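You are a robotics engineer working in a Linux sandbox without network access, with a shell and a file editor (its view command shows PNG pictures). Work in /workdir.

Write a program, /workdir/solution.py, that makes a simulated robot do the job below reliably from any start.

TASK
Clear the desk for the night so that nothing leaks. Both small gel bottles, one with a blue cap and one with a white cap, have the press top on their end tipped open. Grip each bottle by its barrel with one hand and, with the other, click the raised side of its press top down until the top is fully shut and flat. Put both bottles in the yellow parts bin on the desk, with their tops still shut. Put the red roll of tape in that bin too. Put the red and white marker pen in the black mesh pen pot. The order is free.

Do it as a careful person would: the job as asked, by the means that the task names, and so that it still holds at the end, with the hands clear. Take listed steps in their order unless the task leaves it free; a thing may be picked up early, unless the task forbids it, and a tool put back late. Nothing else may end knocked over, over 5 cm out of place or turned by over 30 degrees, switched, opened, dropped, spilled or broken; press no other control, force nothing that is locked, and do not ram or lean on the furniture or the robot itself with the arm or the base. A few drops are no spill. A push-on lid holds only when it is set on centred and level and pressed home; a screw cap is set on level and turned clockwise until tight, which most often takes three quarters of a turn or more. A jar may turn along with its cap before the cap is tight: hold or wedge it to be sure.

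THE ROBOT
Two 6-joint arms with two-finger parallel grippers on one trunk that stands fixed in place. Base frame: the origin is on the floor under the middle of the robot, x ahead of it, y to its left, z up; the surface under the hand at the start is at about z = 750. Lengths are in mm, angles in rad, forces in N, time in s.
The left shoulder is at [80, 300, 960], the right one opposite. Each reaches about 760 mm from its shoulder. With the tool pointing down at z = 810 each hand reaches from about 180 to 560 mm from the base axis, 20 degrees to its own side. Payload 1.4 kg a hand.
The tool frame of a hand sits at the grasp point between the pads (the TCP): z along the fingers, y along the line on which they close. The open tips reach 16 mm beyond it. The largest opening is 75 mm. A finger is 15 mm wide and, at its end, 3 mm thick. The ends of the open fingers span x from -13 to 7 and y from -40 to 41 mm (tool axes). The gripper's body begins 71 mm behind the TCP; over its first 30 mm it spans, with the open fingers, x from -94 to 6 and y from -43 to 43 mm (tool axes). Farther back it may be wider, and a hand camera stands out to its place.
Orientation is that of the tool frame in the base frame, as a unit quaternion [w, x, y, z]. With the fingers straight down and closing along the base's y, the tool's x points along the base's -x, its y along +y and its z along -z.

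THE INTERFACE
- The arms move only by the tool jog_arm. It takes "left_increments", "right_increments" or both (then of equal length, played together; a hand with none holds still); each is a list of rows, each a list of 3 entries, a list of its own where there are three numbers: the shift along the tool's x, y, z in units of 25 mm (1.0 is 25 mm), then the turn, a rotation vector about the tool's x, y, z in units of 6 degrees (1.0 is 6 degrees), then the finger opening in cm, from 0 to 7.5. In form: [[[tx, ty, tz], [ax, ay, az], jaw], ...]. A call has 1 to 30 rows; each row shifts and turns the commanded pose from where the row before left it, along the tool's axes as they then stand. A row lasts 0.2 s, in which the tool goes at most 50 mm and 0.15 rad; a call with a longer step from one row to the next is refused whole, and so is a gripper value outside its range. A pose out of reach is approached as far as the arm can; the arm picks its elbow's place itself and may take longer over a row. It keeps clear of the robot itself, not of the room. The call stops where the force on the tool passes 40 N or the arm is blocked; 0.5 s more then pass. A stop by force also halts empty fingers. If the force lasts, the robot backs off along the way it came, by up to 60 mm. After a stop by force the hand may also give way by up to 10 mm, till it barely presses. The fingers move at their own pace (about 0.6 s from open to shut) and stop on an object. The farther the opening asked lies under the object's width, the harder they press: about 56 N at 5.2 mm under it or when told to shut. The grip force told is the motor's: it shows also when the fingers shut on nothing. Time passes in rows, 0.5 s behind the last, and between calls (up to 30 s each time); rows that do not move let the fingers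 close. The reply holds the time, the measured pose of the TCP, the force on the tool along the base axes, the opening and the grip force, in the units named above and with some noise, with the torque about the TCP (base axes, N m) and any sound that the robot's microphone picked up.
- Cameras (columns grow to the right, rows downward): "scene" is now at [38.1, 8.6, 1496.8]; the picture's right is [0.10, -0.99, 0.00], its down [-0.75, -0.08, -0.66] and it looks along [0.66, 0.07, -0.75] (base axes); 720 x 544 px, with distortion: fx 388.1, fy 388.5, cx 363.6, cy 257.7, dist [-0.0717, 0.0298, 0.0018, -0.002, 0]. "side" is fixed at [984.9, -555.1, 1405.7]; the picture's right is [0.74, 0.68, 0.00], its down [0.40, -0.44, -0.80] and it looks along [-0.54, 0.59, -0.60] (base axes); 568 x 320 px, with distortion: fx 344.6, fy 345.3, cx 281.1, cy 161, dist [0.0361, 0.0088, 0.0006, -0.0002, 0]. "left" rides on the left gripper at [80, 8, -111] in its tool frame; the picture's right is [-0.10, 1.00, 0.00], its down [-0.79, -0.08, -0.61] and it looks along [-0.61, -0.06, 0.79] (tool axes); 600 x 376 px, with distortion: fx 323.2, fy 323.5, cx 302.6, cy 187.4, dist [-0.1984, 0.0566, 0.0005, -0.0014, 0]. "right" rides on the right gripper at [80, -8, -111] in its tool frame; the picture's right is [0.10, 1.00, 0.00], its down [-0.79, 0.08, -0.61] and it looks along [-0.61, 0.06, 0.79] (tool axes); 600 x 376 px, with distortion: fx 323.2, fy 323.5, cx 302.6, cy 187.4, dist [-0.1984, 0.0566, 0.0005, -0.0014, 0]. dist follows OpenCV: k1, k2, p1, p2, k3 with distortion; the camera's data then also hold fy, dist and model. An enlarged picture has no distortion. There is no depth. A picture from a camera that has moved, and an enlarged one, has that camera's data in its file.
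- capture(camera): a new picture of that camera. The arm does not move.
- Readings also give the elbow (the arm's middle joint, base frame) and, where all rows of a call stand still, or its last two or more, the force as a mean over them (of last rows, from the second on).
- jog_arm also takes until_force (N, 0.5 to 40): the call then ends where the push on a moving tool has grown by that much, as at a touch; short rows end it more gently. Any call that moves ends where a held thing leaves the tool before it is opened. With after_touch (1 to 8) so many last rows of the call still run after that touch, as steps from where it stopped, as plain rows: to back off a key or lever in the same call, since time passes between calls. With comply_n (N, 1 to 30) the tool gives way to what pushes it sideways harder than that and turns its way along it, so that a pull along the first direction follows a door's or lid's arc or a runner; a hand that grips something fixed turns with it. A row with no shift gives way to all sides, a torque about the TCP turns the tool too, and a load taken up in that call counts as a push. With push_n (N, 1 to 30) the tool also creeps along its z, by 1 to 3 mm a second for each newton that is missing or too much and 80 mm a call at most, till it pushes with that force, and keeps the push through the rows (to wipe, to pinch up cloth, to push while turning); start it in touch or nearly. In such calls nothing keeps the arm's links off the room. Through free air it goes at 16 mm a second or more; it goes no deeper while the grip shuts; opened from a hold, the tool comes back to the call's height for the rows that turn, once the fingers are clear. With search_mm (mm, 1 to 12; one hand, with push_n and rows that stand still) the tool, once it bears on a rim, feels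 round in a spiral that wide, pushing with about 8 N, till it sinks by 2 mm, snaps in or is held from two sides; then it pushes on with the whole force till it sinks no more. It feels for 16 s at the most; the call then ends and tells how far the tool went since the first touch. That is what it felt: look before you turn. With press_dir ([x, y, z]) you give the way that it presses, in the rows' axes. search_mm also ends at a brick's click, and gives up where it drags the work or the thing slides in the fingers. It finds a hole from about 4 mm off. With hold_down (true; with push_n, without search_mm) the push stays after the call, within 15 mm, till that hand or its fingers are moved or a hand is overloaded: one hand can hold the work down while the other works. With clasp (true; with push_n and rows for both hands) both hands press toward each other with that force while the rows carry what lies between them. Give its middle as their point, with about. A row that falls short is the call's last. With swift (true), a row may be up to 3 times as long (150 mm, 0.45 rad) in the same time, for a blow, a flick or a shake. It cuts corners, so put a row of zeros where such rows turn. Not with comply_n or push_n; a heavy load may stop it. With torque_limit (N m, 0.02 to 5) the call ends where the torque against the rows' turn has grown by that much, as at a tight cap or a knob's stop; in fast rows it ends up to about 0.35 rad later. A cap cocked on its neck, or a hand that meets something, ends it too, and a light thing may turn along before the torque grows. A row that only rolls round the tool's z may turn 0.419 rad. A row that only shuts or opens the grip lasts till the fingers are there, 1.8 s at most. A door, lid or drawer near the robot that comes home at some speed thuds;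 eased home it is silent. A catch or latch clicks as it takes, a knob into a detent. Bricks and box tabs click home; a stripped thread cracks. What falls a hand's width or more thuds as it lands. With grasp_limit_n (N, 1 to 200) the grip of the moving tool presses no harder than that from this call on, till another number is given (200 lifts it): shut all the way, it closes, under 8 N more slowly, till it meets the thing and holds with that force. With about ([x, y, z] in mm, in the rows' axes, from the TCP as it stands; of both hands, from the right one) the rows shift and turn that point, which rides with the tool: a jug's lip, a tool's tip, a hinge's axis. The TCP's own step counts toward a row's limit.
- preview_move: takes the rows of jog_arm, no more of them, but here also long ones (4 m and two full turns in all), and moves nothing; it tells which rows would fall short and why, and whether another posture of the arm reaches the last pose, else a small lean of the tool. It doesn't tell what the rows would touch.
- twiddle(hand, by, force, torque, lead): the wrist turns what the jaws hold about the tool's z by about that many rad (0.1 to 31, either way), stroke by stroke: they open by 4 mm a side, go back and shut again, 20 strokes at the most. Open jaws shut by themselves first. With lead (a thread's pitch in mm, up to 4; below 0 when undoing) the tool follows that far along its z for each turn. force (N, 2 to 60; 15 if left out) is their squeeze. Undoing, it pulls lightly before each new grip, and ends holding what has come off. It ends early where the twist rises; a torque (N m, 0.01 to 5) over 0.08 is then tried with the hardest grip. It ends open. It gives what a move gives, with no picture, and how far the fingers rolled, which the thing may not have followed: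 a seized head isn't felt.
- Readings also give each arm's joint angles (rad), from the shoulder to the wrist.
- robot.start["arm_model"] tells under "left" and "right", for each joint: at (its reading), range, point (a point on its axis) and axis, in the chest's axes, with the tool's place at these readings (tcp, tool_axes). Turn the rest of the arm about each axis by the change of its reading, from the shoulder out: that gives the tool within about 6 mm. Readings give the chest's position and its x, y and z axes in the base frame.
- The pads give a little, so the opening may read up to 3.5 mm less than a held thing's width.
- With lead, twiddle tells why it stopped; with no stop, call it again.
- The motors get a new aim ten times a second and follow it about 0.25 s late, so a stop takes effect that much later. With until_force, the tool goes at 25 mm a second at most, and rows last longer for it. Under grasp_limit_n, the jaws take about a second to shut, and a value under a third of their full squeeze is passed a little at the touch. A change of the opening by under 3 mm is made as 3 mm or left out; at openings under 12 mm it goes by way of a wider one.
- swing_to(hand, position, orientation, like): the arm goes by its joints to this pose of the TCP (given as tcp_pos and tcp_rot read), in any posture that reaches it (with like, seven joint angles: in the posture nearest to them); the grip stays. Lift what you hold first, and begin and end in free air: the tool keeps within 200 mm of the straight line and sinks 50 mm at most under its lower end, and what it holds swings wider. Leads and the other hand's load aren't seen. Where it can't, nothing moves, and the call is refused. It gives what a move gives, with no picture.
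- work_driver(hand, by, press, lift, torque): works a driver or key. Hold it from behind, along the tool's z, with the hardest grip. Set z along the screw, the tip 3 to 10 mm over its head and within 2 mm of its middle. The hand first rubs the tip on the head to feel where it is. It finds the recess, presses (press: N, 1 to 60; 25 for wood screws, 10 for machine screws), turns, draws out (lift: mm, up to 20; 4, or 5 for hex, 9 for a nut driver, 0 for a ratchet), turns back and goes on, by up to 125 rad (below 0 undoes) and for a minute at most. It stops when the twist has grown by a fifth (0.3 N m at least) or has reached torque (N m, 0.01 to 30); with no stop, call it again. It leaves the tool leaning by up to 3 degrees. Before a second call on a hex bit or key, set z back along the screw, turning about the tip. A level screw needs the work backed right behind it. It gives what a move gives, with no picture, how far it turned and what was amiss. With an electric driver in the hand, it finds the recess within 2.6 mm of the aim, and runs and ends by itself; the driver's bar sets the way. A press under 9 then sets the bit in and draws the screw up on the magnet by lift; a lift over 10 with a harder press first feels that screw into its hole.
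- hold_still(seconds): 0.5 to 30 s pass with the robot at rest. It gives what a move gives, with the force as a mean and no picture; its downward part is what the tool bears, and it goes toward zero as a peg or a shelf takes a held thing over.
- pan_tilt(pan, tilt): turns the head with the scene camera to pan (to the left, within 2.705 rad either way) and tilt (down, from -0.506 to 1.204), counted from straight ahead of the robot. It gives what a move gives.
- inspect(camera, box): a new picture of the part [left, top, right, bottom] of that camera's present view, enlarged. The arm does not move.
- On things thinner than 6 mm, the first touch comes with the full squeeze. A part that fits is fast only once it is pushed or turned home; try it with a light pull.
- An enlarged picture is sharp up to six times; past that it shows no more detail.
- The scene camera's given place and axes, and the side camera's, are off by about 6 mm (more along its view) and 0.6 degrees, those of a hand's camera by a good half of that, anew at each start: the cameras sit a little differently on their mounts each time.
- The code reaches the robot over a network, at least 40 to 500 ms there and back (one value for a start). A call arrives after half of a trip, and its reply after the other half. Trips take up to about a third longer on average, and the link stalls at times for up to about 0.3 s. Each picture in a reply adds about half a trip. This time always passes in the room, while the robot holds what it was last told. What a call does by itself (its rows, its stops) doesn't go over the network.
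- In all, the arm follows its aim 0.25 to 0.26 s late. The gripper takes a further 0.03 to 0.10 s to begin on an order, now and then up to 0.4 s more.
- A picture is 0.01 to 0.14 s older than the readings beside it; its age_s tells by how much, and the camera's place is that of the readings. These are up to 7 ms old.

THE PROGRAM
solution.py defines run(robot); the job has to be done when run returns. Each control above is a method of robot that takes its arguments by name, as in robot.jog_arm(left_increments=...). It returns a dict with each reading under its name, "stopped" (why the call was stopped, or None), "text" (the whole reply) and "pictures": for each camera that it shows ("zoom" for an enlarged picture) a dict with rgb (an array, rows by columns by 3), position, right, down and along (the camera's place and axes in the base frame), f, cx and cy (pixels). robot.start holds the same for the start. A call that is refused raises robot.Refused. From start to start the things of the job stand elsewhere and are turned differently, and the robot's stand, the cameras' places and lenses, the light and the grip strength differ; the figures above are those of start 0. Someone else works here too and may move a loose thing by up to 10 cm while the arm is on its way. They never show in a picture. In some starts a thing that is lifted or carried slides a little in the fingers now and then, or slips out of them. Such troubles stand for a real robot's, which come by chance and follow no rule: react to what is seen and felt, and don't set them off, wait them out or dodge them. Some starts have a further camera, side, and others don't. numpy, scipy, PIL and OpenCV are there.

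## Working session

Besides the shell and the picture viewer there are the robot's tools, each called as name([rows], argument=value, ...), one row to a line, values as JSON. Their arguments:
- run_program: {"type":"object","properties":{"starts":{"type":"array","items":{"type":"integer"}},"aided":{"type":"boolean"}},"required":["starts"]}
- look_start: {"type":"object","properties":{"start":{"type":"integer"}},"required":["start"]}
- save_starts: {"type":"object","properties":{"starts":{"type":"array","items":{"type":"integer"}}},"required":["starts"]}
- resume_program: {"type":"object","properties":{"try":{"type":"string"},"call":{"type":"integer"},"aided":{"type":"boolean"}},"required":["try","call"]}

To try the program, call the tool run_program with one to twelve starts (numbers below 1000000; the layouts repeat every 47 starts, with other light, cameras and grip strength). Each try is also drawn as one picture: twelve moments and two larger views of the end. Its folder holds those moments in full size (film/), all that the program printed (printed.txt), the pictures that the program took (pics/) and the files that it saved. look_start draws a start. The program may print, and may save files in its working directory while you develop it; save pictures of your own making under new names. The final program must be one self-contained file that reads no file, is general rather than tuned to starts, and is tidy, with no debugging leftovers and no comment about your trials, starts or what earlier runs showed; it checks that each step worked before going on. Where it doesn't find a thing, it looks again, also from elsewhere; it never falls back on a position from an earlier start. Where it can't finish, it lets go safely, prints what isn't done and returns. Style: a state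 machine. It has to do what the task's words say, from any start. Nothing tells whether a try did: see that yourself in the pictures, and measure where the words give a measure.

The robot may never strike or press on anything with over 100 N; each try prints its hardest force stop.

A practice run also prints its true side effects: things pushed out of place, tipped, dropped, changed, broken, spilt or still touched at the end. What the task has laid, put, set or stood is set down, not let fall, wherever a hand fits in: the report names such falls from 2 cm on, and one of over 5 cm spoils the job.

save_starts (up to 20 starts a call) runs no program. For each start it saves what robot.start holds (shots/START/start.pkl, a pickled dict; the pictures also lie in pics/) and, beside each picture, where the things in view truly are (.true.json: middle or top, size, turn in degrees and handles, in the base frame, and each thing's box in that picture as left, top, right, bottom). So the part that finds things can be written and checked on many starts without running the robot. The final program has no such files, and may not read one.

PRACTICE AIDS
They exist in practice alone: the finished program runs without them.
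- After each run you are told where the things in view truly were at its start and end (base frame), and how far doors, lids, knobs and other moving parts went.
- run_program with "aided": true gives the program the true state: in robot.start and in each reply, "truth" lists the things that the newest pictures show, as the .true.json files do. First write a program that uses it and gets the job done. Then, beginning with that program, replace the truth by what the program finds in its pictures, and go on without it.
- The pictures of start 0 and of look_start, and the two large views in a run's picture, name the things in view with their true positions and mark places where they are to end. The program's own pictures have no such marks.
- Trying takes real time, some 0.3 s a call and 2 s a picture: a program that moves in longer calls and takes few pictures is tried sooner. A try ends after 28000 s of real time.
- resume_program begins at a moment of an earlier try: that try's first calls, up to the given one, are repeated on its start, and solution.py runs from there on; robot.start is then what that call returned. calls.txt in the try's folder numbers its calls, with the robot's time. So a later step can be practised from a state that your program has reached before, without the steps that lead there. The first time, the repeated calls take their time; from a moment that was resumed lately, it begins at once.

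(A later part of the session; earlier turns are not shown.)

run_program(starts=[71,66,90,34,25,26,27,28,29,30,31,32], aided=true)

```text
start 71: the program ran to its end; ended at 890 s after 524 calls; force stops 0; side effects: none; picture: runs/037_start71/film.png
truly, at the start (base frame, mm): hand gel bottle middle [445.0, -192.0, 794.0], turned -52.0 degrees; blue press top middle [445.0, -192.0, 850.0], turned to 20.0 degrees (shut 0.0, open 20.0); parts bin middle [715.0, -52.0, 812.0], turned 97.0 degrees; nearly empty gel bottle middle [575.0, 80.0, 794.0], turned -127.0 degrees; white press top middle [575.0, 80.0, 850.0], turned to 20.0 degrees (shut 0.0, open 20.0); insulating tape middle [416.0, 347.0, 759.0], turned -7.0 degrees; marker pen middle [496.0, -36.0, 759.0], turned 99.0 degrees; pen pot middle [666.0, 169.0, 799.0], turned 179.0 degrees; gel bottle cap middle [445.0, -192.0, 836.0], turned -52.0 degrees; white gel bottle cap middle [575.0, 80.0, 836.0], turned -127.0 degrees; parts scale middle [580.0, -555.0, 759.0], turned -90.0 degrees; parts scale tare button middle [494.0, -610.0, 769.0], slid to -0.0 (shut 0.0, open 2.0); battery rack middle [705.0, 515.0, 761.0], turned -90.0 degrees; large steel washer middle [777.0, 300.0, 752.0], turned -90.0 degrees; video adapter middle [802.0, -385.0, 759.0], turned 0.0 degrees; monitor lead plug middle [802.0, -440.0, 758.0], turned 0.0 degrees
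truly, at the end (base frame, mm): hand gel bottle middle [703.0, -37.0, 798.0], turned 16.0 degrees; blue press top middle [703.0, -37.0, 854.0], turned to 0.0 degrees (shut 0.0, open 20.0); parts bin middle [713.0, -43.0, 812.0], turned 97.0 degrees; nearly empty gel bottle middle [795.0, -30.0, 798.0], turned 30.0 degrees; white press top middle [795.0, -30.0, 854.0], turned to 0.0 degrees (shut 0.0, open 20.0); insulating tape middle [656.0, -66.0, 763.0], turned -1.0 degrees; marker pen middle [656.0, 181.0, 820.0], turned 151.0 degrees; pen pot middle [668.0, 168.0, 799.0], turned 179.0 degrees; parts scale tare button middle [494.0, -610.0, 769.0], slid to -0.0 (shut 0.0, open 2.0); parts scale middle [580.0, -555.0, 759.0], turned -90.0 degrees; rechargeable battery middle [687.0, 479.0, 778.0], turned 95.0 degrees; rechargeable battery middle [687.0, 515.0, 778.0], turned 58.0 degrees; rechargeable battery middle [687.0, 551.0, 778.0], turned 21.0 degrees
truly, parts that move: blue press top turns from 0 (shut) to 20 (open) degrees: 20 at the start, -0 to 20 on the way, 0 at the end; white press top turns from 0 (shut) to 20 (open) degrees: 20 at the start, -0 to 20 on the way, 0 at the end; parts scale tare button slides from 0 (shut) to 2 (open) mm: -0 at the start, -0 to -0 on the way, -0 at the end; test button slides from 0 (shut) to 2 (open) mm: -0 at the start, -0 to -0 on the way, -0 at the end; front thumb screw turns from 0 (shut) to 720 (open) degrees: 0 at the start, 0 to 0 on the way, 0 at the end
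calls 524 pictures 58 clock 889.5

start 66: the program ran to its end; ended at 767 s after 477 calls; force stops 0; side effects: none; picture: runs/037_start66/film.png
truly, at the start (base frame, mm): hand gel bottle middle [676.0, -65.0, 794.0], turned 139.0 degrees; blue press top middle [676.0, -65.0, 850.0], turned to 20.0 degrees (shut 0.0, open 20.0); parts bin middle [808.0, 345.0, 812.0], turned 178.0 degrees; nearly empty gel bottle middle [542.0, 58.0, 794.0], turned 49.0 degrees; white press top middle [542.0, 58.0, 850.0], turned to 20.0 degrees (shut 0.0, open 20.0); insulating tape middle [334.0, 206.0, 759.0], turned 167.0 degrees; marker pen middle [646.0, 24.0, 759.0], turned -125.0 degrees; pen pot middle [592.0, 238.0, 799.0], turned -112.0 degrees; rechargeable battery middle [324.0, 436.0, 778.0], turned 140.0 degrees; rechargeable battery middle [349.0, 461.0, 778.0], turned 29.0 degrees; rechargeable battery middle [298.0, 461.0, 778.0], turned 103.0 degrees; rechargeable battery middle [324.0, 486.0, 778.0], turned -8.0 degrees; battery rack middle [311.0, 474.0, 761.0], turned -45.0 degrees; test button middle [407.0, 527.0, 786.0], slid to -0.0 (shut 0.0, open 2.0); rechargeable battery middle [273.0, 486.0, 778.0], turned 66.0 degrees; rechargeable battery middle [298.0, 512.0, 778.0], turned -45.0 degrees
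truly, at the end (base frame, mm): hand gel bottle middle [804.0, 315.0, 798.0], turned -13.0 degrees; blue press top middle [804.0, 315.0, 854.0], turned to 0.0 degrees (shut 0.0, open 20.0); parts bin middle [799.0, 349.0, 812.0], turned 180.0 degrees; nearly empty gel bottle middle [784.0, 432.0, 798.0], turned 9.0 degrees; white press top middle [784.0, 432.0, 854.0], turned to 0.0 degrees (shut 0.0, open 20.0); insulating tape middle [830.0, 390.0, 763.0], turned -150.0 degrees; marker pen middle [602.0, 232.0, 819.0], turned 167.0 degrees; pen pot middle [588.0, 235.0, 799.0], turned -111.0 degrees; rechargeable battery middle [324.0, 436.0, 778.0], turned 140.0 degrees; rechargeable battery middle [349.0, 461.0, 778.0], turned 29.0 degrees; rechargeable battery middle [298.0, 461.0, 778.0], turned 103.0 degrees; rechargeable battery middle [324.0, 486.0, 778.0], turned -8.0 degrees; test button middle [407.0, 527.0, 786.0], slid to -0.0 (shut 0.0, open 2.0); battery tester lid middle [443.0, 563.0, 806.0], turned to -0.0 degrees (shut 0.0, open 125.0); rechargeable battery middle [273.0, 486.0, 778.0], turned 66.0 degrees; rechargeable battery middle [298.0, 512.0, 778.0], turned -45.0 degrees
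truly, parts that move: blue press top turns from 0 (shut) to 20 (open) degrees: 20 at the start, -0 to 20 on the way, 0 at the end; white press top turns from 0 (shut) to 20 (open) degrees: 20 at the start, -0 to 20 on the way, 0 at the end; test button slides from 0 (shut) to 2 (open) mm: -0 at the start, -0 to -0 on the way, -0 at the end; battery tester lid turns from 0 (shut) to 125 (open) degrees: -0 at the start, -0 to -0 on the way, -0 at the end
calls 477 pictures 58 clock 766.0

start 90: the program ran to its end; ended at 641 s after 447 calls; force stops 0; side effects: none; picture: runs/037_start90/film.png
truly, at the start (base frame, mm): hand gel bottle middle [722.0, -159.0, 794.0], turned -114.0 degrees; blue press top middle [722.0, -159.0, 850.0], turned to 20.0 degrees (shut 0.0, open 20.0); parts bin middle [803.0, 146.0, 812.0], turned -12.0 degrees; nearly empty gel bottle middle [564.0, 16.0, 794.0], turned 60.0 degrees; white press top middle [564.0, 15.0, 850.0], turned to 20.0 degrees (shut 0.0, open 20.0); insulating tape middle [458.0, 76.0, 759.0], turned -120.0 degrees; marker pen middle [623.0, -97.0, 759.0], turned 7.0 degrees; pen pot middle [656.0, 260.0, 799.0], turned 37.0 degrees; rechargeable battery middle [359.0, 330.0, 778.0], turned 140.0 degrees; rechargeable battery middle [385.0, 355.0, 778.0], turned 29.0 degrees; rechargeable battery middle [334.0, 355.0, 778.0], turned 103.0 degrees; rechargeable battery middle [359.0, 380.0, 778.0], turned -8.0 degrees; battery rack middle [346.0, 368.0, 761.0], turned -45.0 degrees; rechargeable battery middle [308.0, 380.0, 778.0], turned 66.0 degrees; test button middle [442.0, 421.0, 786.0], slid to -0.0 (shut 0.0, open 2.0); rechargeable battery middle [334.0, 406.0, 778.0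], turned -45.0 degrees
truly, at the end (base frame, mm): hand gel bottle middle [800.0, 123.0, 798.0], turned 9.0 degrees; blue press top middle [800.0, 123.0, 854.0], turned to 0.0 degrees (shut 0.0, open 20.0); parts bin middle [795.0, 139.0, 812.0], turned -8.0 degrees; nearly empty gel bottle middle [808.0, 181.0, 798.0], turned -155.0 degrees; white press top middle [808.0, 181.0, 854.0], turned to 0.0 degrees (shut 0.0, open 20.0); insulating tape middle [785.0, 69.0, 763.0], turned -11.0 degrees; marker pen middle [636.0, 246.0, 820.0], turned 41.0 degrees; pen pot middle [651.0, 257.0, 799.0], turned 30.0 degrees; battery tester lid middle [478.0, 457.0, 806.0], turned to -0.0 degrees (shut 0.0, open 125.0); test button middle [442.0, 421.0, 786.0], slid to -0.0 (shut 0.0, open 2.0); rechargeable battery middle [359.0, 380.0, 778.0], turned -8.0 degrees; rechargeable battery middle [385.0, 355.0, 778.0], turned 29.0 degrees; rechargeable battery middle [334.0, 406.0, 778.0], turned -45.0 degrees; rechargeable battery middle [334.0, 355.0, 778.0], turned 103.0 degrees; rechargeable battery middle [359.0, 330.0, 778.0], turned 140.0 degrees; rechargeable battery middle [308.0, 380.0, 778.0], turned 66.0 degrees
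truly, parts that move: blue press top turns from 0 (shut) to 20 (open) degrees: 20 at the start, -0 to 20 on the way, 0 at the end; white press top turns from 0 (shut) to 20 (open) degrees: 20 at the start, -0 to 20 on the way, 0 at the end; test button slides from 0 (shut) to 2 (open) mm: -0 at the start, -0 to -0 on the way, -0 at the end; battery tester lid turns from 0 (shut) to 125 (open) degrees: -0 at the start, -0 to -0 on the way, -0 at the end; battery charger lid turns from 0 (shut) to 125 (open) degrees: -0 at the start, -0 to -0 on the way, -0 at the end
calls 447 pictures 49 clock 640.5

start 34: the program ran to its end; ended at 684 s after 456 calls; force stops 0; side effects: none; picture: runs/037_start34/film.png
truly, at the start (base frame, mm): hand gel bottle middle [420.0, -172.0, 794.0], turned -15.0 degrees; blue press top middle [420.0, -172.0, 850.0], turned to 20.0 degrees (shut 0.0, open 20.0); parts bin middle [700.0, -104.0, 812.0], turned -104.0 degrees; nearly empty gel bottle middle [487.0, 106.0, 794.0], turned -121.0 degrees; white press top middle [487.0, 106.0, 850.0], turned to 20.0 degrees (shut 0.0, open 20.0); insulating tape middle [458.0, 197.0, 759.0], turned 155.0 degrees; marker pen middle [452.0, -46.0, 759.0], turned -28.0 degrees; pen pot middle [656.0, 105.0, 799.0], turned 148.0 degrees; gel bottle cap middle [420.0, -172.0, 836.0], turned -15.0 degrees; white gel bottle cap middle [487.0, 106.0, 836.0], turned -121.0 degrees; rechargeable battery middle [687.0, 379.0, 778.0], turned 95.0 degrees; rechargeable battery middle [687.0, 415.0, 778.0], turned 58.0 degrees; battery rack middle [705.0, 415.0, 761.0], turned -90.0 degrees; rechargeable battery middle [723.0, 379.0, 778.0], turned -16.0 degrees; rechargeable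 battery middle [723.0, 415.0, 778.0], turned -53.0 degrees; large steel washer middle [723.0, 200.0, 752.0], turned -90.0 degrees
truly, at the end (base frame, mm): hand gel bottle middle [710.0, -101.0, 798.0], turned 173.0 degrees; blue press top middle [710.0, -101.0, 854.0], turned to 0.0 degrees (shut 0.0, open 20.0); parts bin middle [700.0, -102.0, 812.0], turned -104.0 degrees; nearly empty gel bottle middle [765.0, -118.0, 798.0], turned 169.0 degrees; white press top middle [765.0, -118.0, 854.0], turned to 0.0 degrees (shut 0.0, open 20.0); insulating tape middle [641.0, -89.0, 763.0], turned -110.0 degrees; marker pen middle [670.0, 109.0, 819.0], turned 35.0 degrees; pen pot middle [656.0, 105.0, 799.0], turned 148.0 degrees; rechargeable battery middle [687.0, 415.0, 778.0], turned 58.0 degrees; rechargeable battery middle [687.0, 379.0, 778.0], turned 95.0 degrees; rechargeable battery middle [687.0, 451.0, 778.0], turned 21.0 degrees; battery rack middle [705.0, 415.0, 761.0], turned -90.0 degrees; parts scale tare button middle [494.0, -710.0, 769.0], slid to -0.0 (shut 0.0, open 2.0); parts scale middle [580.0, -655.0, 759.0], turned -90.0 degrees; rechargeable battery middle [723.0, 415.0, 778.0], turned -53.0 degrees; rechargeable battery middle [723.0, 379.0, 778.0], turned -16.0 degrees
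truly, parts that move: blue press top turns from 0 (shut) to 20 (open) degrees: 20 at the start, -0 to 20 on the way, 0 at the end; white press top turns from 0 (shut) to 20 (open) degrees: 20 at the start, -0 to 20 on the way, 0 at the end; parts scale tare button slides from 0 (shut) to 2 (open) mm: -0 at the start, -0 to -0 on the way, -0 at the end; front thumb screw turns from 0 (shut) to 720 (open) degrees: 0 at the start, 0 to 0 on the way, 0 at the end; test button slides from 0 (shut) to 2 (open) mm: -0 at the start, -0 to -0 on the way, -0 at the end; battery tester lid turns from 0 (shut) to 125 (open) degrees: -0 at the start, -0 to -0 on the way, -0 at the end
trouble: the left arm was stopped: stopped in row 1 (left hand): the held thing left the tool; the commanded pose is now the measured one
calls 456 pictures 61 clock 682.6

start 25: the program ran to its end; ended at 860 s after 538 calls; force stops 0; side effects: none; picture: runs/037_start25/film.png
truly, at the start (base frame, mm): hand gel bottle middle [634.0, 83.0, 794.0], turned -75.0 degrees; blue press top middle [634.0, 83.0, 850.0], turned to 20.0 degrees (shut 0.0, open 20.0); parts bin middle [760.0, 303.0, 812.0], turned 53.0 degrees; nearly empty gel bottle middle [438.0, 233.0, 794.0], turned -113.0 degrees; white press top middle [438.0, 233.0, 850.0], turned to 20.0 degrees (shut 0.0, open 20.0); insulating tape middle [308.0, 337.0, 759.0], turned -139.0 degrees; marker pen middle [490.0, -8.0, 759.0], turned -58.0 degrees; pen pot middle [491.0, 369.0, 799.0], turned -19.0 degrees; white gel bottle cap middle [438.0, 233.0, 836.0], turned -113.0 degrees; rechargeable battery middle [395.0, 436.0, 778.0], turned 140.0 degrees; rechargeable battery middle [420.0, 461.0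, 778.0], turned 29.0 degrees; rechargeable battery middle [369.0, 461.0, 778.0], turned 103.0 degrees; battery rack middle [382.0, 474.0, 761.0], turned -45.0 degrees; rechargeable battery middle [395.0, 486.0, 778.0], turned -8.0 degrees; rechargeable battery middle [344.0, 486.0, 778.0], turned 66.0 degrees; rechargeable battery middle [369.0, 512.0, 778.0], turned -45.0 degrees
truly, at the end (base frame, mm): hand gel bottle middle [828.0, 277.0, 798.0], turned -2.0 degrees; blue press top middle [828.0, 277.0, 854.0], turned to 0.0 degrees (shut 0.0, open 20.0); parts bin middle [760.0, 309.0, 812.0], turned 55.0 degrees; nearly empty gel bottle middle [775.0, 304.0, 798.0], turned 27.0 degrees; white press top middle [775.0, 304.0, 854.0], turned to 0.0 degrees (shut 0.0, open 20.0); insulating tape middle [739.0, 349.0, 763.0], turned -8.0 degrees; marker pen middle [492.0, 372.0, 821.0], turned 67.0 degrees; pen pot middle [491.0, 369.0, 799.0], turned -19.0 degrees; rechargeable battery middle [395.0, 436.0, 778.0], turned 140.0 degrees; rechargeable battery middle [369.0, 461.0, 778.0], turned 103.0 degrees; rechargeable battery middle [420.0, 461.0, 778.0], turned 29.0 degrees; rechargeable battery middle [395.0, 486.0, 778.0], turned -8.0 degrees; rechargeable battery middle [344.0, 486.0, 778.0], turned 66.0 degrees; rechargeable battery middle [369.0, 512.0, 778.0], turned -45.0 degrees; battery rack middle [382.0, 474.0, 761.0], turned -45.0 degrees; test button middle [477.0, 527.0, 786.0], slid to -0.0 (shut 0.0, open 2.0)
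truly, parts that move: blue press top turns from 0 (shut) to 20 (open) degrees: 20 at the start, -0 to 20 on the way, 0 at the end; white press top turns from 0 (shut) to 20 (open) degrees: 20 at the start, -0 to 20 on the way, 0 at the end; test button slides from 0 (shut) to 2 (open) mm: -0 at the start, -0 to -0 on the way, -0 at the end; battery tester lid turns from 0 (shut) to 125 (open) degrees: -0 at the start, -0 to -0 on the way, -0 at the end
calls 538 pictures 63 clock 859.5

start 26: the program ran to its end; ended at 481 s after 308 calls; force stops 0; side effects: none; picture: runs/037_start26/film.png
truly, at the start (base frame, mm): hand gel bottle middle [701.0, -164.0, 794.0], turned -122.0 degrees; blue press top middle [701.0, -164.0, 850.0], turned to 20.0 degrees (shut 0.0, open 20.0); parts bin middle [642.0, 91.0, 812.0], turned 172.0 degrees; nearly empty gel bottle middle [435.0, 4.0, 794.0], turned 129.0 degrees; white press top middle [435.0, 4.0, 850.0], turned to 20.0 degrees (shut 0.0, open 20.0); insulating tape middle [364.0, 76.0, 759.0], turned 68.0 degrees; marker pen middle [514.0, -121.0, 759.0], turned 121.0 degrees; pen pot middle [431.0, 182.0, 799.0], turned -80.0 degrees; rechargeable battery middle [359.0, 400.0, 778.0], turned 140.0 degrees; rechargeable battery middle [385.0, 426.0, 778.0], turned 29.0 degrees; large steel washer middle [499.0, 286.0, 752.0], turned -45.0 degrees; rechargeable battery middle [334.0, 426.0, 778.0], turned 103.0 degrees; rechargeable battery middle [359.0, 451.0, 778.0], turned -8.0 degrees; battery rack middle [346.0, 438.0, 761.0], turned -45.0 degrees; rechargeable battery middle [308.0, 451.0, 778.0], turned 66.0 degrees; rechargeable battery middle [334.0, 477.0, 778.0], turned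 -45.0 degrees
truly, at the end (base frame, mm): hand gel bottle middle [647.0, 105.0, 798.0], turned -14.0 degrees; blue press top middle [647.0, 105.0, 854.0], turned to 0.0 degrees (shut 0.0, open 20.0); parts bin middle [642.0, 91.0, 812.0], turned 172.0 degrees; nearly empty gel bottle middle [641.0, 43.0, 798.0], turned 143.0 degrees; white press top middle [641.0, 43.0, 854.0], turned to 0.0 degrees (shut 0.0, open 20.0); insulating tape middle [666.0, 155.0, 763.0], turned -57.0 degrees; marker pen middle [442.0, 196.0, 821.0], turned 60.0 degrees; pen pot middle [431.0, 183.0, 799.0], turned -80.0 degrees; rechargeable battery middle [359.0, 400.0, 778.0], turned 140.0 degrees; rechargeable battery middle [385.0, 426.0, 778.0], turned 29.0 degrees; rechargeable battery middle [334.0, 426.0, 778.0], turned 103.0 degrees; rechargeable battery middle [359.0, 451.0, 778.0], turned -8.0 degrees; rechargeable battery middle [308.0, 451.0, 778.0], turned 66.0 degrees; test button middle [442.0, 491.0, 786.0], slid to -0.0 (shut 0.0, open 2.0); rechargeable battery middle [334.0, 477.0, 778.0], turned -45.0 degrees; battery tester lid middle [478.0, 527.0, 806.0], turned to -0.0 degrees (shut 0.0, open 125.0)
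truly, parts that move: blue press top turns from 0 (shut) to 20 (open) degrees: 20 at the start, -0 to 20 on the way, 0 at the end; white press top turns from 0 (shut) to 20 (open) degrees: 20 at the start, -0 to 20 on the way, 0 at the end; test button slides from 0 (shut) to 2 (open) mm: -0 at the start, -0 to -0 on the way, -0 at the end; battery tester lid turns from 0 (shut) to 125 (open) degrees: -0 at the start, -0 to -0 on the way, -0 at the end
trouble: the right hand does not hold the marker
calls 308 pictures 40 clock 480.3

start 27: the program ran to its end; ended at 734 s after 460 calls; force stops 0; side effects: none; picture: runs/037_start27/film.png
truly, at the start (base frame, mm): hand gel bottle middle [580.0, -96.0, 794.0], turned 52.0 degrees; blue press top middle [580.0, -96.0, 850.0], turned to 20.0 degrees (shut 0.0, open 20.0); parts bin middle [689.0, 112.0, 812.0], turned -124.0 degrees; nearly empty gel bottle middle [471.0, 141.0, 794.0], turned -170.0 degrees; white press top middle [471.0, 142.0, 850.0], turned to 20.0 degrees (shut 0.0, open 20.0); insulating tape middle [337.0, 340.0, 759.0], turned 115.0 degrees; marker pen middle [466.0, -15.0, 759.0], turned -30.0 degrees; pen pot middle [373.0, 196.0, 799.0], turned 29.0 degrees; white gel bottle cap middle [471.0, 141.0, 836.0], turned -170.0 degrees; rechargeable battery middle [324.0, 436.0, 778.0], turned 140.0 degrees; rechargeable battery middle [349.0, 461.0, 778.0], turned 29.0 degrees; rechargeable battery middle [298.0, 461.0, 778.0], turned 103.0 degrees; rechargeable battery middle [324.0, 486.0, 778.0], turned -8.0 degrees; large steel washer middle [525.0, 437.0, 752.0], turned -45.0 degrees; battery rack middle [311.0, 474.0, 761.0], turned -45.0 degrees;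 test button middle [407.0, 527.0, 786.0], slid to -0.0 (shut 0.0, open 2.0)
truly, at the end (base frame, mm): hand gel bottle middle [630.0, 176.0, 798.0], turned -171.0 degrees; blue press top middle [630.0, 176.0, 854.0], turned to 0.0 degrees (shut 0.0, open 20.0); parts bin middle [689.0, 112.0, 812.0], turned -124.0 degrees; nearly empty gel bottle middle [704.0, 115.0, 798.0], turned -17.0 degrees; white press top middle [704.0, 115.0, 854.0], turned to 0.0 degrees (shut 0.0, open 20.0); insulating tape middle [634.0, 121.0, 763.0], turned 150.0 degrees; marker pen middle [367.0, 197.0, 821.0], turned 38.0 degrees; pen pot middle [373.0, 196.0, 799.0], turned 29.0 degrees; rechargeable battery middle [324.0, 436.0, 778.0], turned 140.0 degrees; rechargeable battery middle [349.0, 461.0, 778.0], turned 29.0 degrees; rechargeable battery middle [298.0, 461.0, 778.0], turned 103.0 degrees; rechargeable battery middle [324.0, 486.0, 778.0], turned -8.0 degrees; test button middle [407.0, 527.0, 786.0], slid to -0.0 (shut 0.0, open 2.0); battery tester lid middle [443.0, 563.0, 806.0], turned to -0.0 degrees (shut 0.0, open 125.0); rechargeable battery middle [273.0, 486.0, 778.0], turned 66.0 degrees; rechargeable battery middle [298.0, 512.0, 778.0], turned -45.0 degrees
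truly, parts that move: blue press top turns from 0 (shut) to 20 (open) degrees: 20 at the start, -0 to 20 on the way, 0 at the end; white press top turns from 0 (shut) to 20 (open) degrees: 20 at the start, -0 to 20 on the way, 0 at the end; test button slides from 0 (shut) to 2 (open) mm: -0 at the start, -0 to -0 on the way, -0 at the end; battery tester lid turns from 0 (shut) to 125 (open) degrees: -0 at the start, -0 to -0 on the way, -0 at the end
trouble: the white bottle slid in the left hand
trouble: the white bottle slid in the left hand
trouble: the white bottle slid in the left hand
calls 460 pictures 67 clock 733.0

start 28: the program ran to its end; ended at 838 s after 505 calls; force stops 0; side effects: none; picture: runs/037_start28/film.png
truly, at the start (base frame, mm): hand gel bottle middle [670.0, -60.0, 794.0], turned 96.0 degrees; blue press top middle [670.0, -60.0, 850.0], turned to 20.0 degrees (shut 0.0, open 20.0); parts bin middle [733.0, 190.0, 812.0], turned 146.0 degrees; nearly empty gel bottle middle [499.0, 52.0, 794.0], turned -13.0 degrees; white press top middle [498.0, 51.0, 850.0], turned to 20.0 degrees (shut 0.0, open 20.0); insulating tape middle [340.0, 291.0, 759.0], turned -168.0 degrees; marker pen middle [435.0, 33.0, 759.0], turned 143.0 degrees; pen pot middle [523.0, 242.0, 799.0], turned -101.0 degrees; large steel washer middle [518.0, 377.0, 752.0], turned -45.0 degrees; rechargeable battery middle [359.0, 471.0, 778.0], turned 140.0 degrees; rechargeable battery middle [385.0, 496.0, 778.0], turned 29.0 degrees; rechargeable battery middle [334.0, 496.0, 778.0], turned 103.0 degrees; battery rack middle [346.0, 509.0, 761.0], turned -45.0 degrees; white gel bottle cap middle [499.0, 52.0, 836.0], turned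 -13.0 degrees; battery tester middle [464.0, 584.0, 779.0], turned -45.0 degrees; battery tester lid middle [478.0, 598.0, 806.0], turned to -0.0 degrees (shut 0.0, open 125.0)
truly, at the end (base frame, mm): hand gel bottle middle [753.0, 218.0, 798.0], turned -38.0 degrees; blue press top middle [753.0, 218.0, 854.0], turned to 0.0 degrees (shut 0.0, open 20.0); parts bin middle [732.0, 196.0, 812.0], turned 146.0 degrees; nearly empty gel bottle middle [712.0, 170.0, 798.0], turned -14.0 degrees; white press top middle [712.0, 170.0, 854.0], turned to 0.0 degrees (shut 0.0, open 20.0); insulating tape middle [771.0, 264.0, 763.0], turned 174.0 degrees; marker pen middle [522.0, 246.0, 821.0], turned 38.0 degrees; pen pot middle [523.0, 242.0, 799.0], turned -101.0 degrees; rechargeable battery middle [359.0, 471.0, 778.0], turned 140.0 degrees; rechargeable battery middle [385.0, 496.0, 778.0], turned 29.0 degrees; rechargeable battery middle [334.0, 496.0, 778.0], turned 103.0 degrees; rechargeable battery middle [359.0, 522.0, 778.0], turned -8.0 degrees; rechargeable battery middle [308.0, 522.0, 778.0], turned 66.0 degrees; battery rack middle [346.0, 509.0, 761.0], turned -45.0 degrees; rechargeable battery middle [334.0, 547.0, 778.0], turned -45.0 degrees; test button middle [442.0, 562.0, 786.0], slid to -0.0 (shut 0.0, open 2.0)
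truly, parts that move: blue press top turns from 0 (shut) to 20 (open) degrees: 20 at the start, -0 to 20 on the way, 0 at the end; white press top turns from 0 (shut) to 20 (open) degrees: 20 at the start, -0 to 20 on the way, 0 at the end; battery tester lid turns from 0 (shut) to 125 (open) degrees: -0 at the start, -0 to -0 on the way, -0 at the end; test button slides from 0 (shut) to 2 (open) mm: -0 at the start, -0 to -0 on the way, -0 at the end
calls 505 pictures 56 clock 836.5

start 29: the program ran to its end; ended at 930 s after 603 calls; force stops 0; side effects: none; picture: runs/037_start29/film.png
truly, at the start (base frame, mm): hand gel bottle middle [721.0, -46.0, 794.0], turned -71.0 degrees; blue press top middle [720.0, -46.0, 850.0], turned to 20.0 degrees (shut 0.0, open 20.0); parts bin middle [741.0, 228.0, 812.0], turned -125.0 degrees; nearly empty gel bottle middle [494.0, -46.0, 794.0], turned 96.0 degrees; white press top middle [494.0, -46.0, 850.0], turned to 20.0 degrees (shut 0.0, open 20.0); insulating tape middle [294.0, 107.0, 759.0], turned -1.0 degrees; marker pen middle [560.0, 13.0, 759.0], turned -70.0 degrees; pen pot middle [395.0, 180.0, 799.0], turned -89.0 degrees; rechargeable battery middle [395.0, 365.0, 778.0], turned 140.0 degrees; rechargeable battery middle [420.0, 390.0, 778.0], turned 29.0 degrees; rechargeable battery middle [369.0, 390.0, 778.0], turned 103.0 degrees; rechargeable battery middle [395.0, 416.0, 778.0], turned -8.0 degrees; battery rack middle [382.0, 403.0, 761.0], turned -45.0 degrees; rechargeable battery middle [344.0, 416.0, 778.0], turned 66.0 degrees; rechargeable battery middle [369.0, 441.0, 778.0], turned -45.0 degrees; test button middle [477.0, 456.0, 786.0], slid to -0.0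 (shut 0.0, open 2.0)
truly, at the end (base frame, mm): hand gel bottle middle [752.0, 197.0, 798.0], turned 147.0 degrees; blue press top middle [752.0, 197.0, 854.0], turned to 0.0 degrees (shut 0.0, open 20.0); parts bin middle [731.0, 212.0, 812.0], turned -126.0 degrees; nearly empty gel bottle middle [635.0, 224.0, 798.0], turned -123.0 degrees; white press top middle [635.0, 224.0, 854.0], turned to 0.0 degrees (shut 0.0, open 20.0); insulating tape middle [692.0, 241.0, 763.0], turned 48.0 degrees; marker pen middle [459.0, 119.0, 821.0], turned 25.0 degrees; pen pot middle [466.0, 118.0, 799.0], turned -91.0 degrees; rechargeable battery middle [369.0, 390.0, 778.0], turned 103.0 degrees; rechargeable battery middle [395.0, 416.0, 778.0], turned -8.0 degrees; rechargeable battery middle [395.0, 365.0, 778.0], turned 140.0 degrees; rechargeable battery middle [344.0, 416.0, 778.0], turned 66.0 degrees; rechargeable battery middle [420.0, 390.0, 778.0], turned 29.0 degrees; rechargeable battery middle [369.0, 441.0, 778.0], turned -45.0 degrees; test button middle [477.0, 456.0, 786.0], slid to -0.0 (shut 0.0, open 2.0); battery rack middle [382.0, 403.0, 761.0], turned -45.0 degrees
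truly, parts that move: blue press top turns from 0 (shut) to 20 (open) degrees: 20 at the start, -0 to 20 on the way, 0 at the end; white press top turns from 0 (shut) to 20 (open) degrees: 20 at the start, -0 to 20 on the way, 0 at the end; test button slides from 0 (shut) to 2 (open) mm: -0 at the start, -0 to -0 on the way, -0 at the end; battery tester lid turns from 0 (shut) to 125 (open) degrees: -0 at the start, -0 to -0 on the way, -0 at the end
calls 603 pictures 68 clock 928.9

start 30: the program ran to its end; ended at 521 s after 376 calls; force stops 0; side effects: none; picture: runs/037_start30/film.png
truly, at the start (base frame, mm): hand gel bottle middle [670.0, -117.0, 794.0], turned -117.0 degrees; blue press top middle [670.0, -117.0, 850.0], turned to 20.0 degrees (shut 0.0, open 20.0); parts bin middle [798.0, 283.0, 812.0], turned 115.0 degrees; nearly empty gel bottle middle [586.0, 107.0, 794.0], turned -143.0 degrees; white press top middle [586.0, 107.0, 850.0], turned to 20.0 degrees (shut 0.0, open 20.0); insulating tape middle [471.0, 231.0, 759.0], turned -27.0 degrees; marker pen middle [499.0, 97.0, 759.0], turned 129.0 degrees; pen pot middle [540.0, 445.0, 799.0], turned -169.0 degrees; rechargeable battery middle [359.0, 471.0, 778.0], turned 140.0 degrees; rechargeable battery middle [385.0, 496.0, 778.0], turned 29.0 degrees; battery rack middle [346.0, 509.0, 761.0], turned -45.0 degrees; white gel bottle cap middle [586.0, 107.0, 836.0], turned -143.0 degrees; battery tester middle [464.0, 584.0, 779.0], turned -45.0 degrees; battery tester lid middle [478.0, 598.0, 806.0], turned to -0.0 degrees (shut 0.0, open 125.0); gel bottle cap middle [670.0, -117.0, 836.0], turned -117.0 degrees; large steel washer middle [641.0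, 499.0, 752.0], turned -45.0 degrees
truly, at the end (base frame, mm): hand gel bottle middle [751.0, 243.0, 798.0], turned 23.0 degrees; blue press top middle [751.0, 243.0, 854.0], turned to 0.0 degrees (shut 0.0, open 20.0); parts bin middle [796.0, 273.0, 812.0], turned 115.0 degrees; nearly empty gel bottle middle [879.0, 302.0, 798.0], turned 18.0 degrees; white press top middle [879.0, 302.0, 854.0], turned to 0.0 degrees (shut 0.0, open 20.0); insulating tape middle [775.0, 296.0, 763.0], turned -164.0 degrees; marker pen middle [542.0, 452.0, 821.0], turned 86.0 degrees; pen pot middle [540.0, 445.0, 799.0], turned -169.0 degrees; rechargeable battery middle [359.0, 471.0, 778.0], turned 140.0 degrees; rechargeable battery middle [385.0, 496.0, 778.0], turned 29.0 degrees; rechargeable battery middle [334.0, 496.0, 778.0], turned 103.0 degrees; rechargeable battery middle [359.0, 522.0, 778.0], turned -8.0 degrees; rechargeable battery middle [308.0, 522.0, 778.0], turned 66.0 degrees; battery rack middle [346.0, 509.0, 761.0], turned -45.0 degrees; rechargeable battery middle [334.0, 547.0, 778.0], turned -45.0 degrees; test button middle [442.0, 562.0, 786.0], slid to -0.0 (shut 0.0, open 2.0)
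truly, parts that move: blue press top turns from 0 (shut) to 20 (open) degrees: 20 at the start, -0 to 20 on the way, 0 at the end; white press top turns from 0 (shut) to 20 (open) degrees: 20 at the start, -0 to 20 on the way, 0 at the end; battery tester lid turns from 0 (shut) to 125 (open) degrees: -0 at the start, -0 to -0 on the way, -0 at the end; battery charger lid turns from 0 (shut) to 125 (open) degrees: -0 at the start, -0 to -0 on the way, -0 at the end; test button slides from 0 (shut) to 2 (open) mm: -0 at the start, -0 to -0 on the way, -0 at the end
calls 376 pictures 46 clock 520.8

start 31: the program ran to its end; ended at 627 s after 441 calls; force stops 0; side effects: none; picture: runs/037_start31/film.png
truly, at the start (base frame, mm): hand gel bottle middle [617.0, -36.0, 794.0], turned 89.0 degrees; blue press top middle [617.0, -36.0, 850.0], turned to 20.0 degrees (shut 0.0, open 20.0); parts bin middle [747.0, 255.0, 812.0], turned -51.0 degrees; nearly empty gel bottle middle [389.0, 154.0, 794.0], turned 143.0 degrees; white press top middle [389.0, 154.0, 850.0], turned to 20.0 degrees (shut 0.0, open 20.0); insulating tape middle [332.0, 209.0, 759.0], turned -70.0 degrees; marker pen middle [518.0, 1.0, 759.0], turned 15.0 degrees; pen pot middle [633.0, 357.0, 799.0], turned 121.0 degrees; white gel bottle cap middle [389.0, 154.0, 836.0], turned 143.0 degrees; rechargeable battery middle [289.0, 400.0, 778.0], turned 140.0 degrees; rechargeable battery middle [314.0, 426.0, 778.0], turned 29.0 degrees; rechargeable battery middle [263.0, 426.0, 778.0], turned 103.0 degrees; rechargeable battery middle [288.0, 451.0, 778.0], turned -8.0 degrees; test button middle [371.0, 491.0, 786.0], slid to -0.0 (shut 0.0, open 2.0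); battery rack middle [276.0, 438.0, 761.0], turned -45.0 degrees; battery tester lid middle [407.0, 527.0, 806.0], turned to -0.0 degrees (shut 0.0, open 125.0)
truly, at the end (base frame, mm): hand gel bottle middle [760.0, 254.0, 798.0], turned -156.0 degrees; blue press top middle [760.0, 254.0, 854.0], turned to 0.0 degrees (shut 0.0, open 20.0); parts bin middle [747.0, 249.0, 812.0], turned -52.0 degrees; nearly empty gel bottle middle [697.0, 173.0, 798.0], turned -12.0 degrees; white press top middle [697.0, 173.0, 854.0], turned to 0.0 degrees (shut 0.0, open 20.0); insulating tape middle [702.0, 229.0, 763.0], turned 49.0 degrees; marker pen middle [632.0, 338.0, 821.0], turned 65.0 degrees; pen pot middle [633.0, 357.0, 799.0], turned 121.0 degrees; battery tester lid middle [407.0, 527.0, 806.0], turned to -0.0 degrees (shut 0.0, open 125.0); test button middle [371.0, 491.0, 786.0], slid to -0.0 (shut 0.0, open 2.0); rechargeable battery middle [314.0, 426.0, 778.0], turned 29.0 degrees; rechargeable battery middle [289.0, 400.0, 778.0], turned 140.0 degrees; rechargeable battery middle [288.0, 451.0, 778.0], turned -8.0 degrees; rechargeable battery middle [263.0, 426.0, 778.0], turned 103.0 degrees; battery tester middle [394.0, 514.0, 779.0], turned -45.0 degrees; rechargeable battery middle [263.0, 477.0, 778.0], turned -45.0 degrees
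truly, parts that move: blue press top turns from 0 (shut) to 20 (open) degrees: 20 at the start, -0 to 20 on the way, 0 at the end; white press top turns from 0 (shut) to 20 (open) degrees: 20 at the start, -0 to 20 on the way, 0 at the end; test button slides from 0 (shut) to 2 (open) mm: -0 at the start, -0 to -0 on the way, -0 at the end; battery tester lid turns from 0 (shut) to 125 (open) degrees: -0 at the start, -0 to -0 on the way, -0 at the end
calls 441 pictures 56 clock 627.1

start 32: the program ran to its end; ended at 573 s after 379 calls; force stops 0; side effects: none; picture: runs/037_start32/film.png
truly, at the start (base frame, mm): hand gel bottle middle [532.0, -93.0, 794.0], turned 156.0 degrees; blue press top middle [532.0, -93.0, 850.0], turned to 20.0 degrees (shut 0.0, open 20.0); parts bin middle [751.0, 225.0, 812.0], turned 61.0 degrees; nearly empty gel bottle middle [571.0, 103.0, 794.0], turned 13.0 degrees; white press top middle [571.0, 102.0, 850.0], turned to 20.0 degrees (shut 0.0, open 20.0); insulating tape middle [349.0, 286.0, 759.0], turned 70.0 degrees; marker pen middle [482.0, 62.0, 759.0], turned -12.0 degrees; pen pot middle [521.0, 332.0, 799.0], turned 1.0 degrees; rechargeable battery middle [395.0, 436.0, 778.0], turned 140.0 degrees; rechargeable battery middle [420.0, 461.0, 778.0], turned 29.0 degrees; rechargeable battery middle [369.0, 461.0, 778.0], turned 103.0 degrees; battery rack middle [382.0, 474.0, 761.0], turned -45.0 degrees; rechargeable battery middle [395.0, 486.0, 778.0], turned -8.0 degrees; rechargeable battery middle [344.0, 486.0, 778.0], turned 66.0 degrees; rechargeable battery middle [369.0, 512.0, 778.0], turned -45.0 degrees; gel bottle cap middle [532.0, -93.0, 836.0], turned 156.0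 degrees
truly, at the end (base frame, mm): hand gel bottle middle [819.0, 178.0, 798.0], turned 146.0 degrees; blue press top middle [819.0, 178.0, 854.0], turned to 0.0 degrees (shut 0.0, open 20.0); parts bin middle [748.0, 218.0, 812.0], turned 59.0 degrees; nearly empty gel bottle middle [758.0, 214.0, 798.0], turned -145.0 degrees; white press top middle [758.0, 214.0, 854.0], turned to 0.0 degrees (shut 0.0, open 20.0); insulating tape middle [702.0, 251.0, 763.0], turned 104.0 degrees; marker pen middle [517.0, 332.0, 821.0], turned 68.0 degrees; pen pot middle [521.0, 332.0, 799.0], turned 1.0 degrees; rechargeable battery middle [395.0, 436.0, 778.0], turned 140.0 degrees; rechargeable battery middle [369.0, 461.0, 778.0], turned 103.0 degrees; rechargeable battery middle [420.0, 461.0, 778.0], turned 29.0 degrees; rechargeable battery middle [395.0, 486.0, 778.0], turned -8.0 degrees; rechargeable battery middle [344.0, 486.0, 778.0], turned 66.0 degrees; rechargeable battery middle [369.0, 512.0, 778.0], turned -45.0 degrees; battery rack middle [382.0, 474.0, 761.0], turned -45.0 degrees; test button middle [477.0, 527.0, 786.0], slid to -0.0 (shut 0.0, open 2.0)
truly, parts that move: blue press top turns from 0 (shut) to 20 (open) degrees: 20 at the start, -0 to 20 on the way, 0 at the end; white press top turns from 0 (shut) to 20 (open) degrees: 20 at the start, -0 to 20 on the way, 0 at the end; test button slides from 0 (shut) to 2 (open) mm: -0 at the start, -0 to -0 on the way, -0 at the end; battery tester lid turns from 0 (shut) to 125 (open) degrees: -0 at the start, -0 to -0 on the way, -0 at the end
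calls 379 pictures 46 clock 572.9
```

```bash
cd /workdir && ls && ls builds | tail -5 && cat mk.sh && OMP_NUM_THREADS=1 python3 dev/bumps.py 037 2>&1 | tail -40
```

```text
__pycache__
builds
dev
mk.sh
mkr.sh
pics
runs
shots
solution.py
src
start0
view
5.py
6.py
7.py
8.py
9.py
#!/bin/bash
# mk.sh [final]: build solution.py (with dev hook unless 'final'); keep a copy in builds/
cd /workdir; mkdir -p builds
if [ "$1" = final ]; then cat src/*.py > solution.py; else cat src/*.py dev/hook.py > solution.py; fi
n=$(ls builds | wc -l); cp solution.py builds/$n.py; python3 -m py_compile solution.py && echo built builds/$n.py
037_start25 
037_start26 
037_start27 
037_start28 
037_start29 27 appro(tape) pot[71, -62, 0]
037_start30 
037_start31 28 appro(tape) tape[-22, -43, 1]; 29 appro(tape) tape[-20, -41, -1]
037_start32 
037_start34 
037_start66 
037_start71 
037_start90 
```

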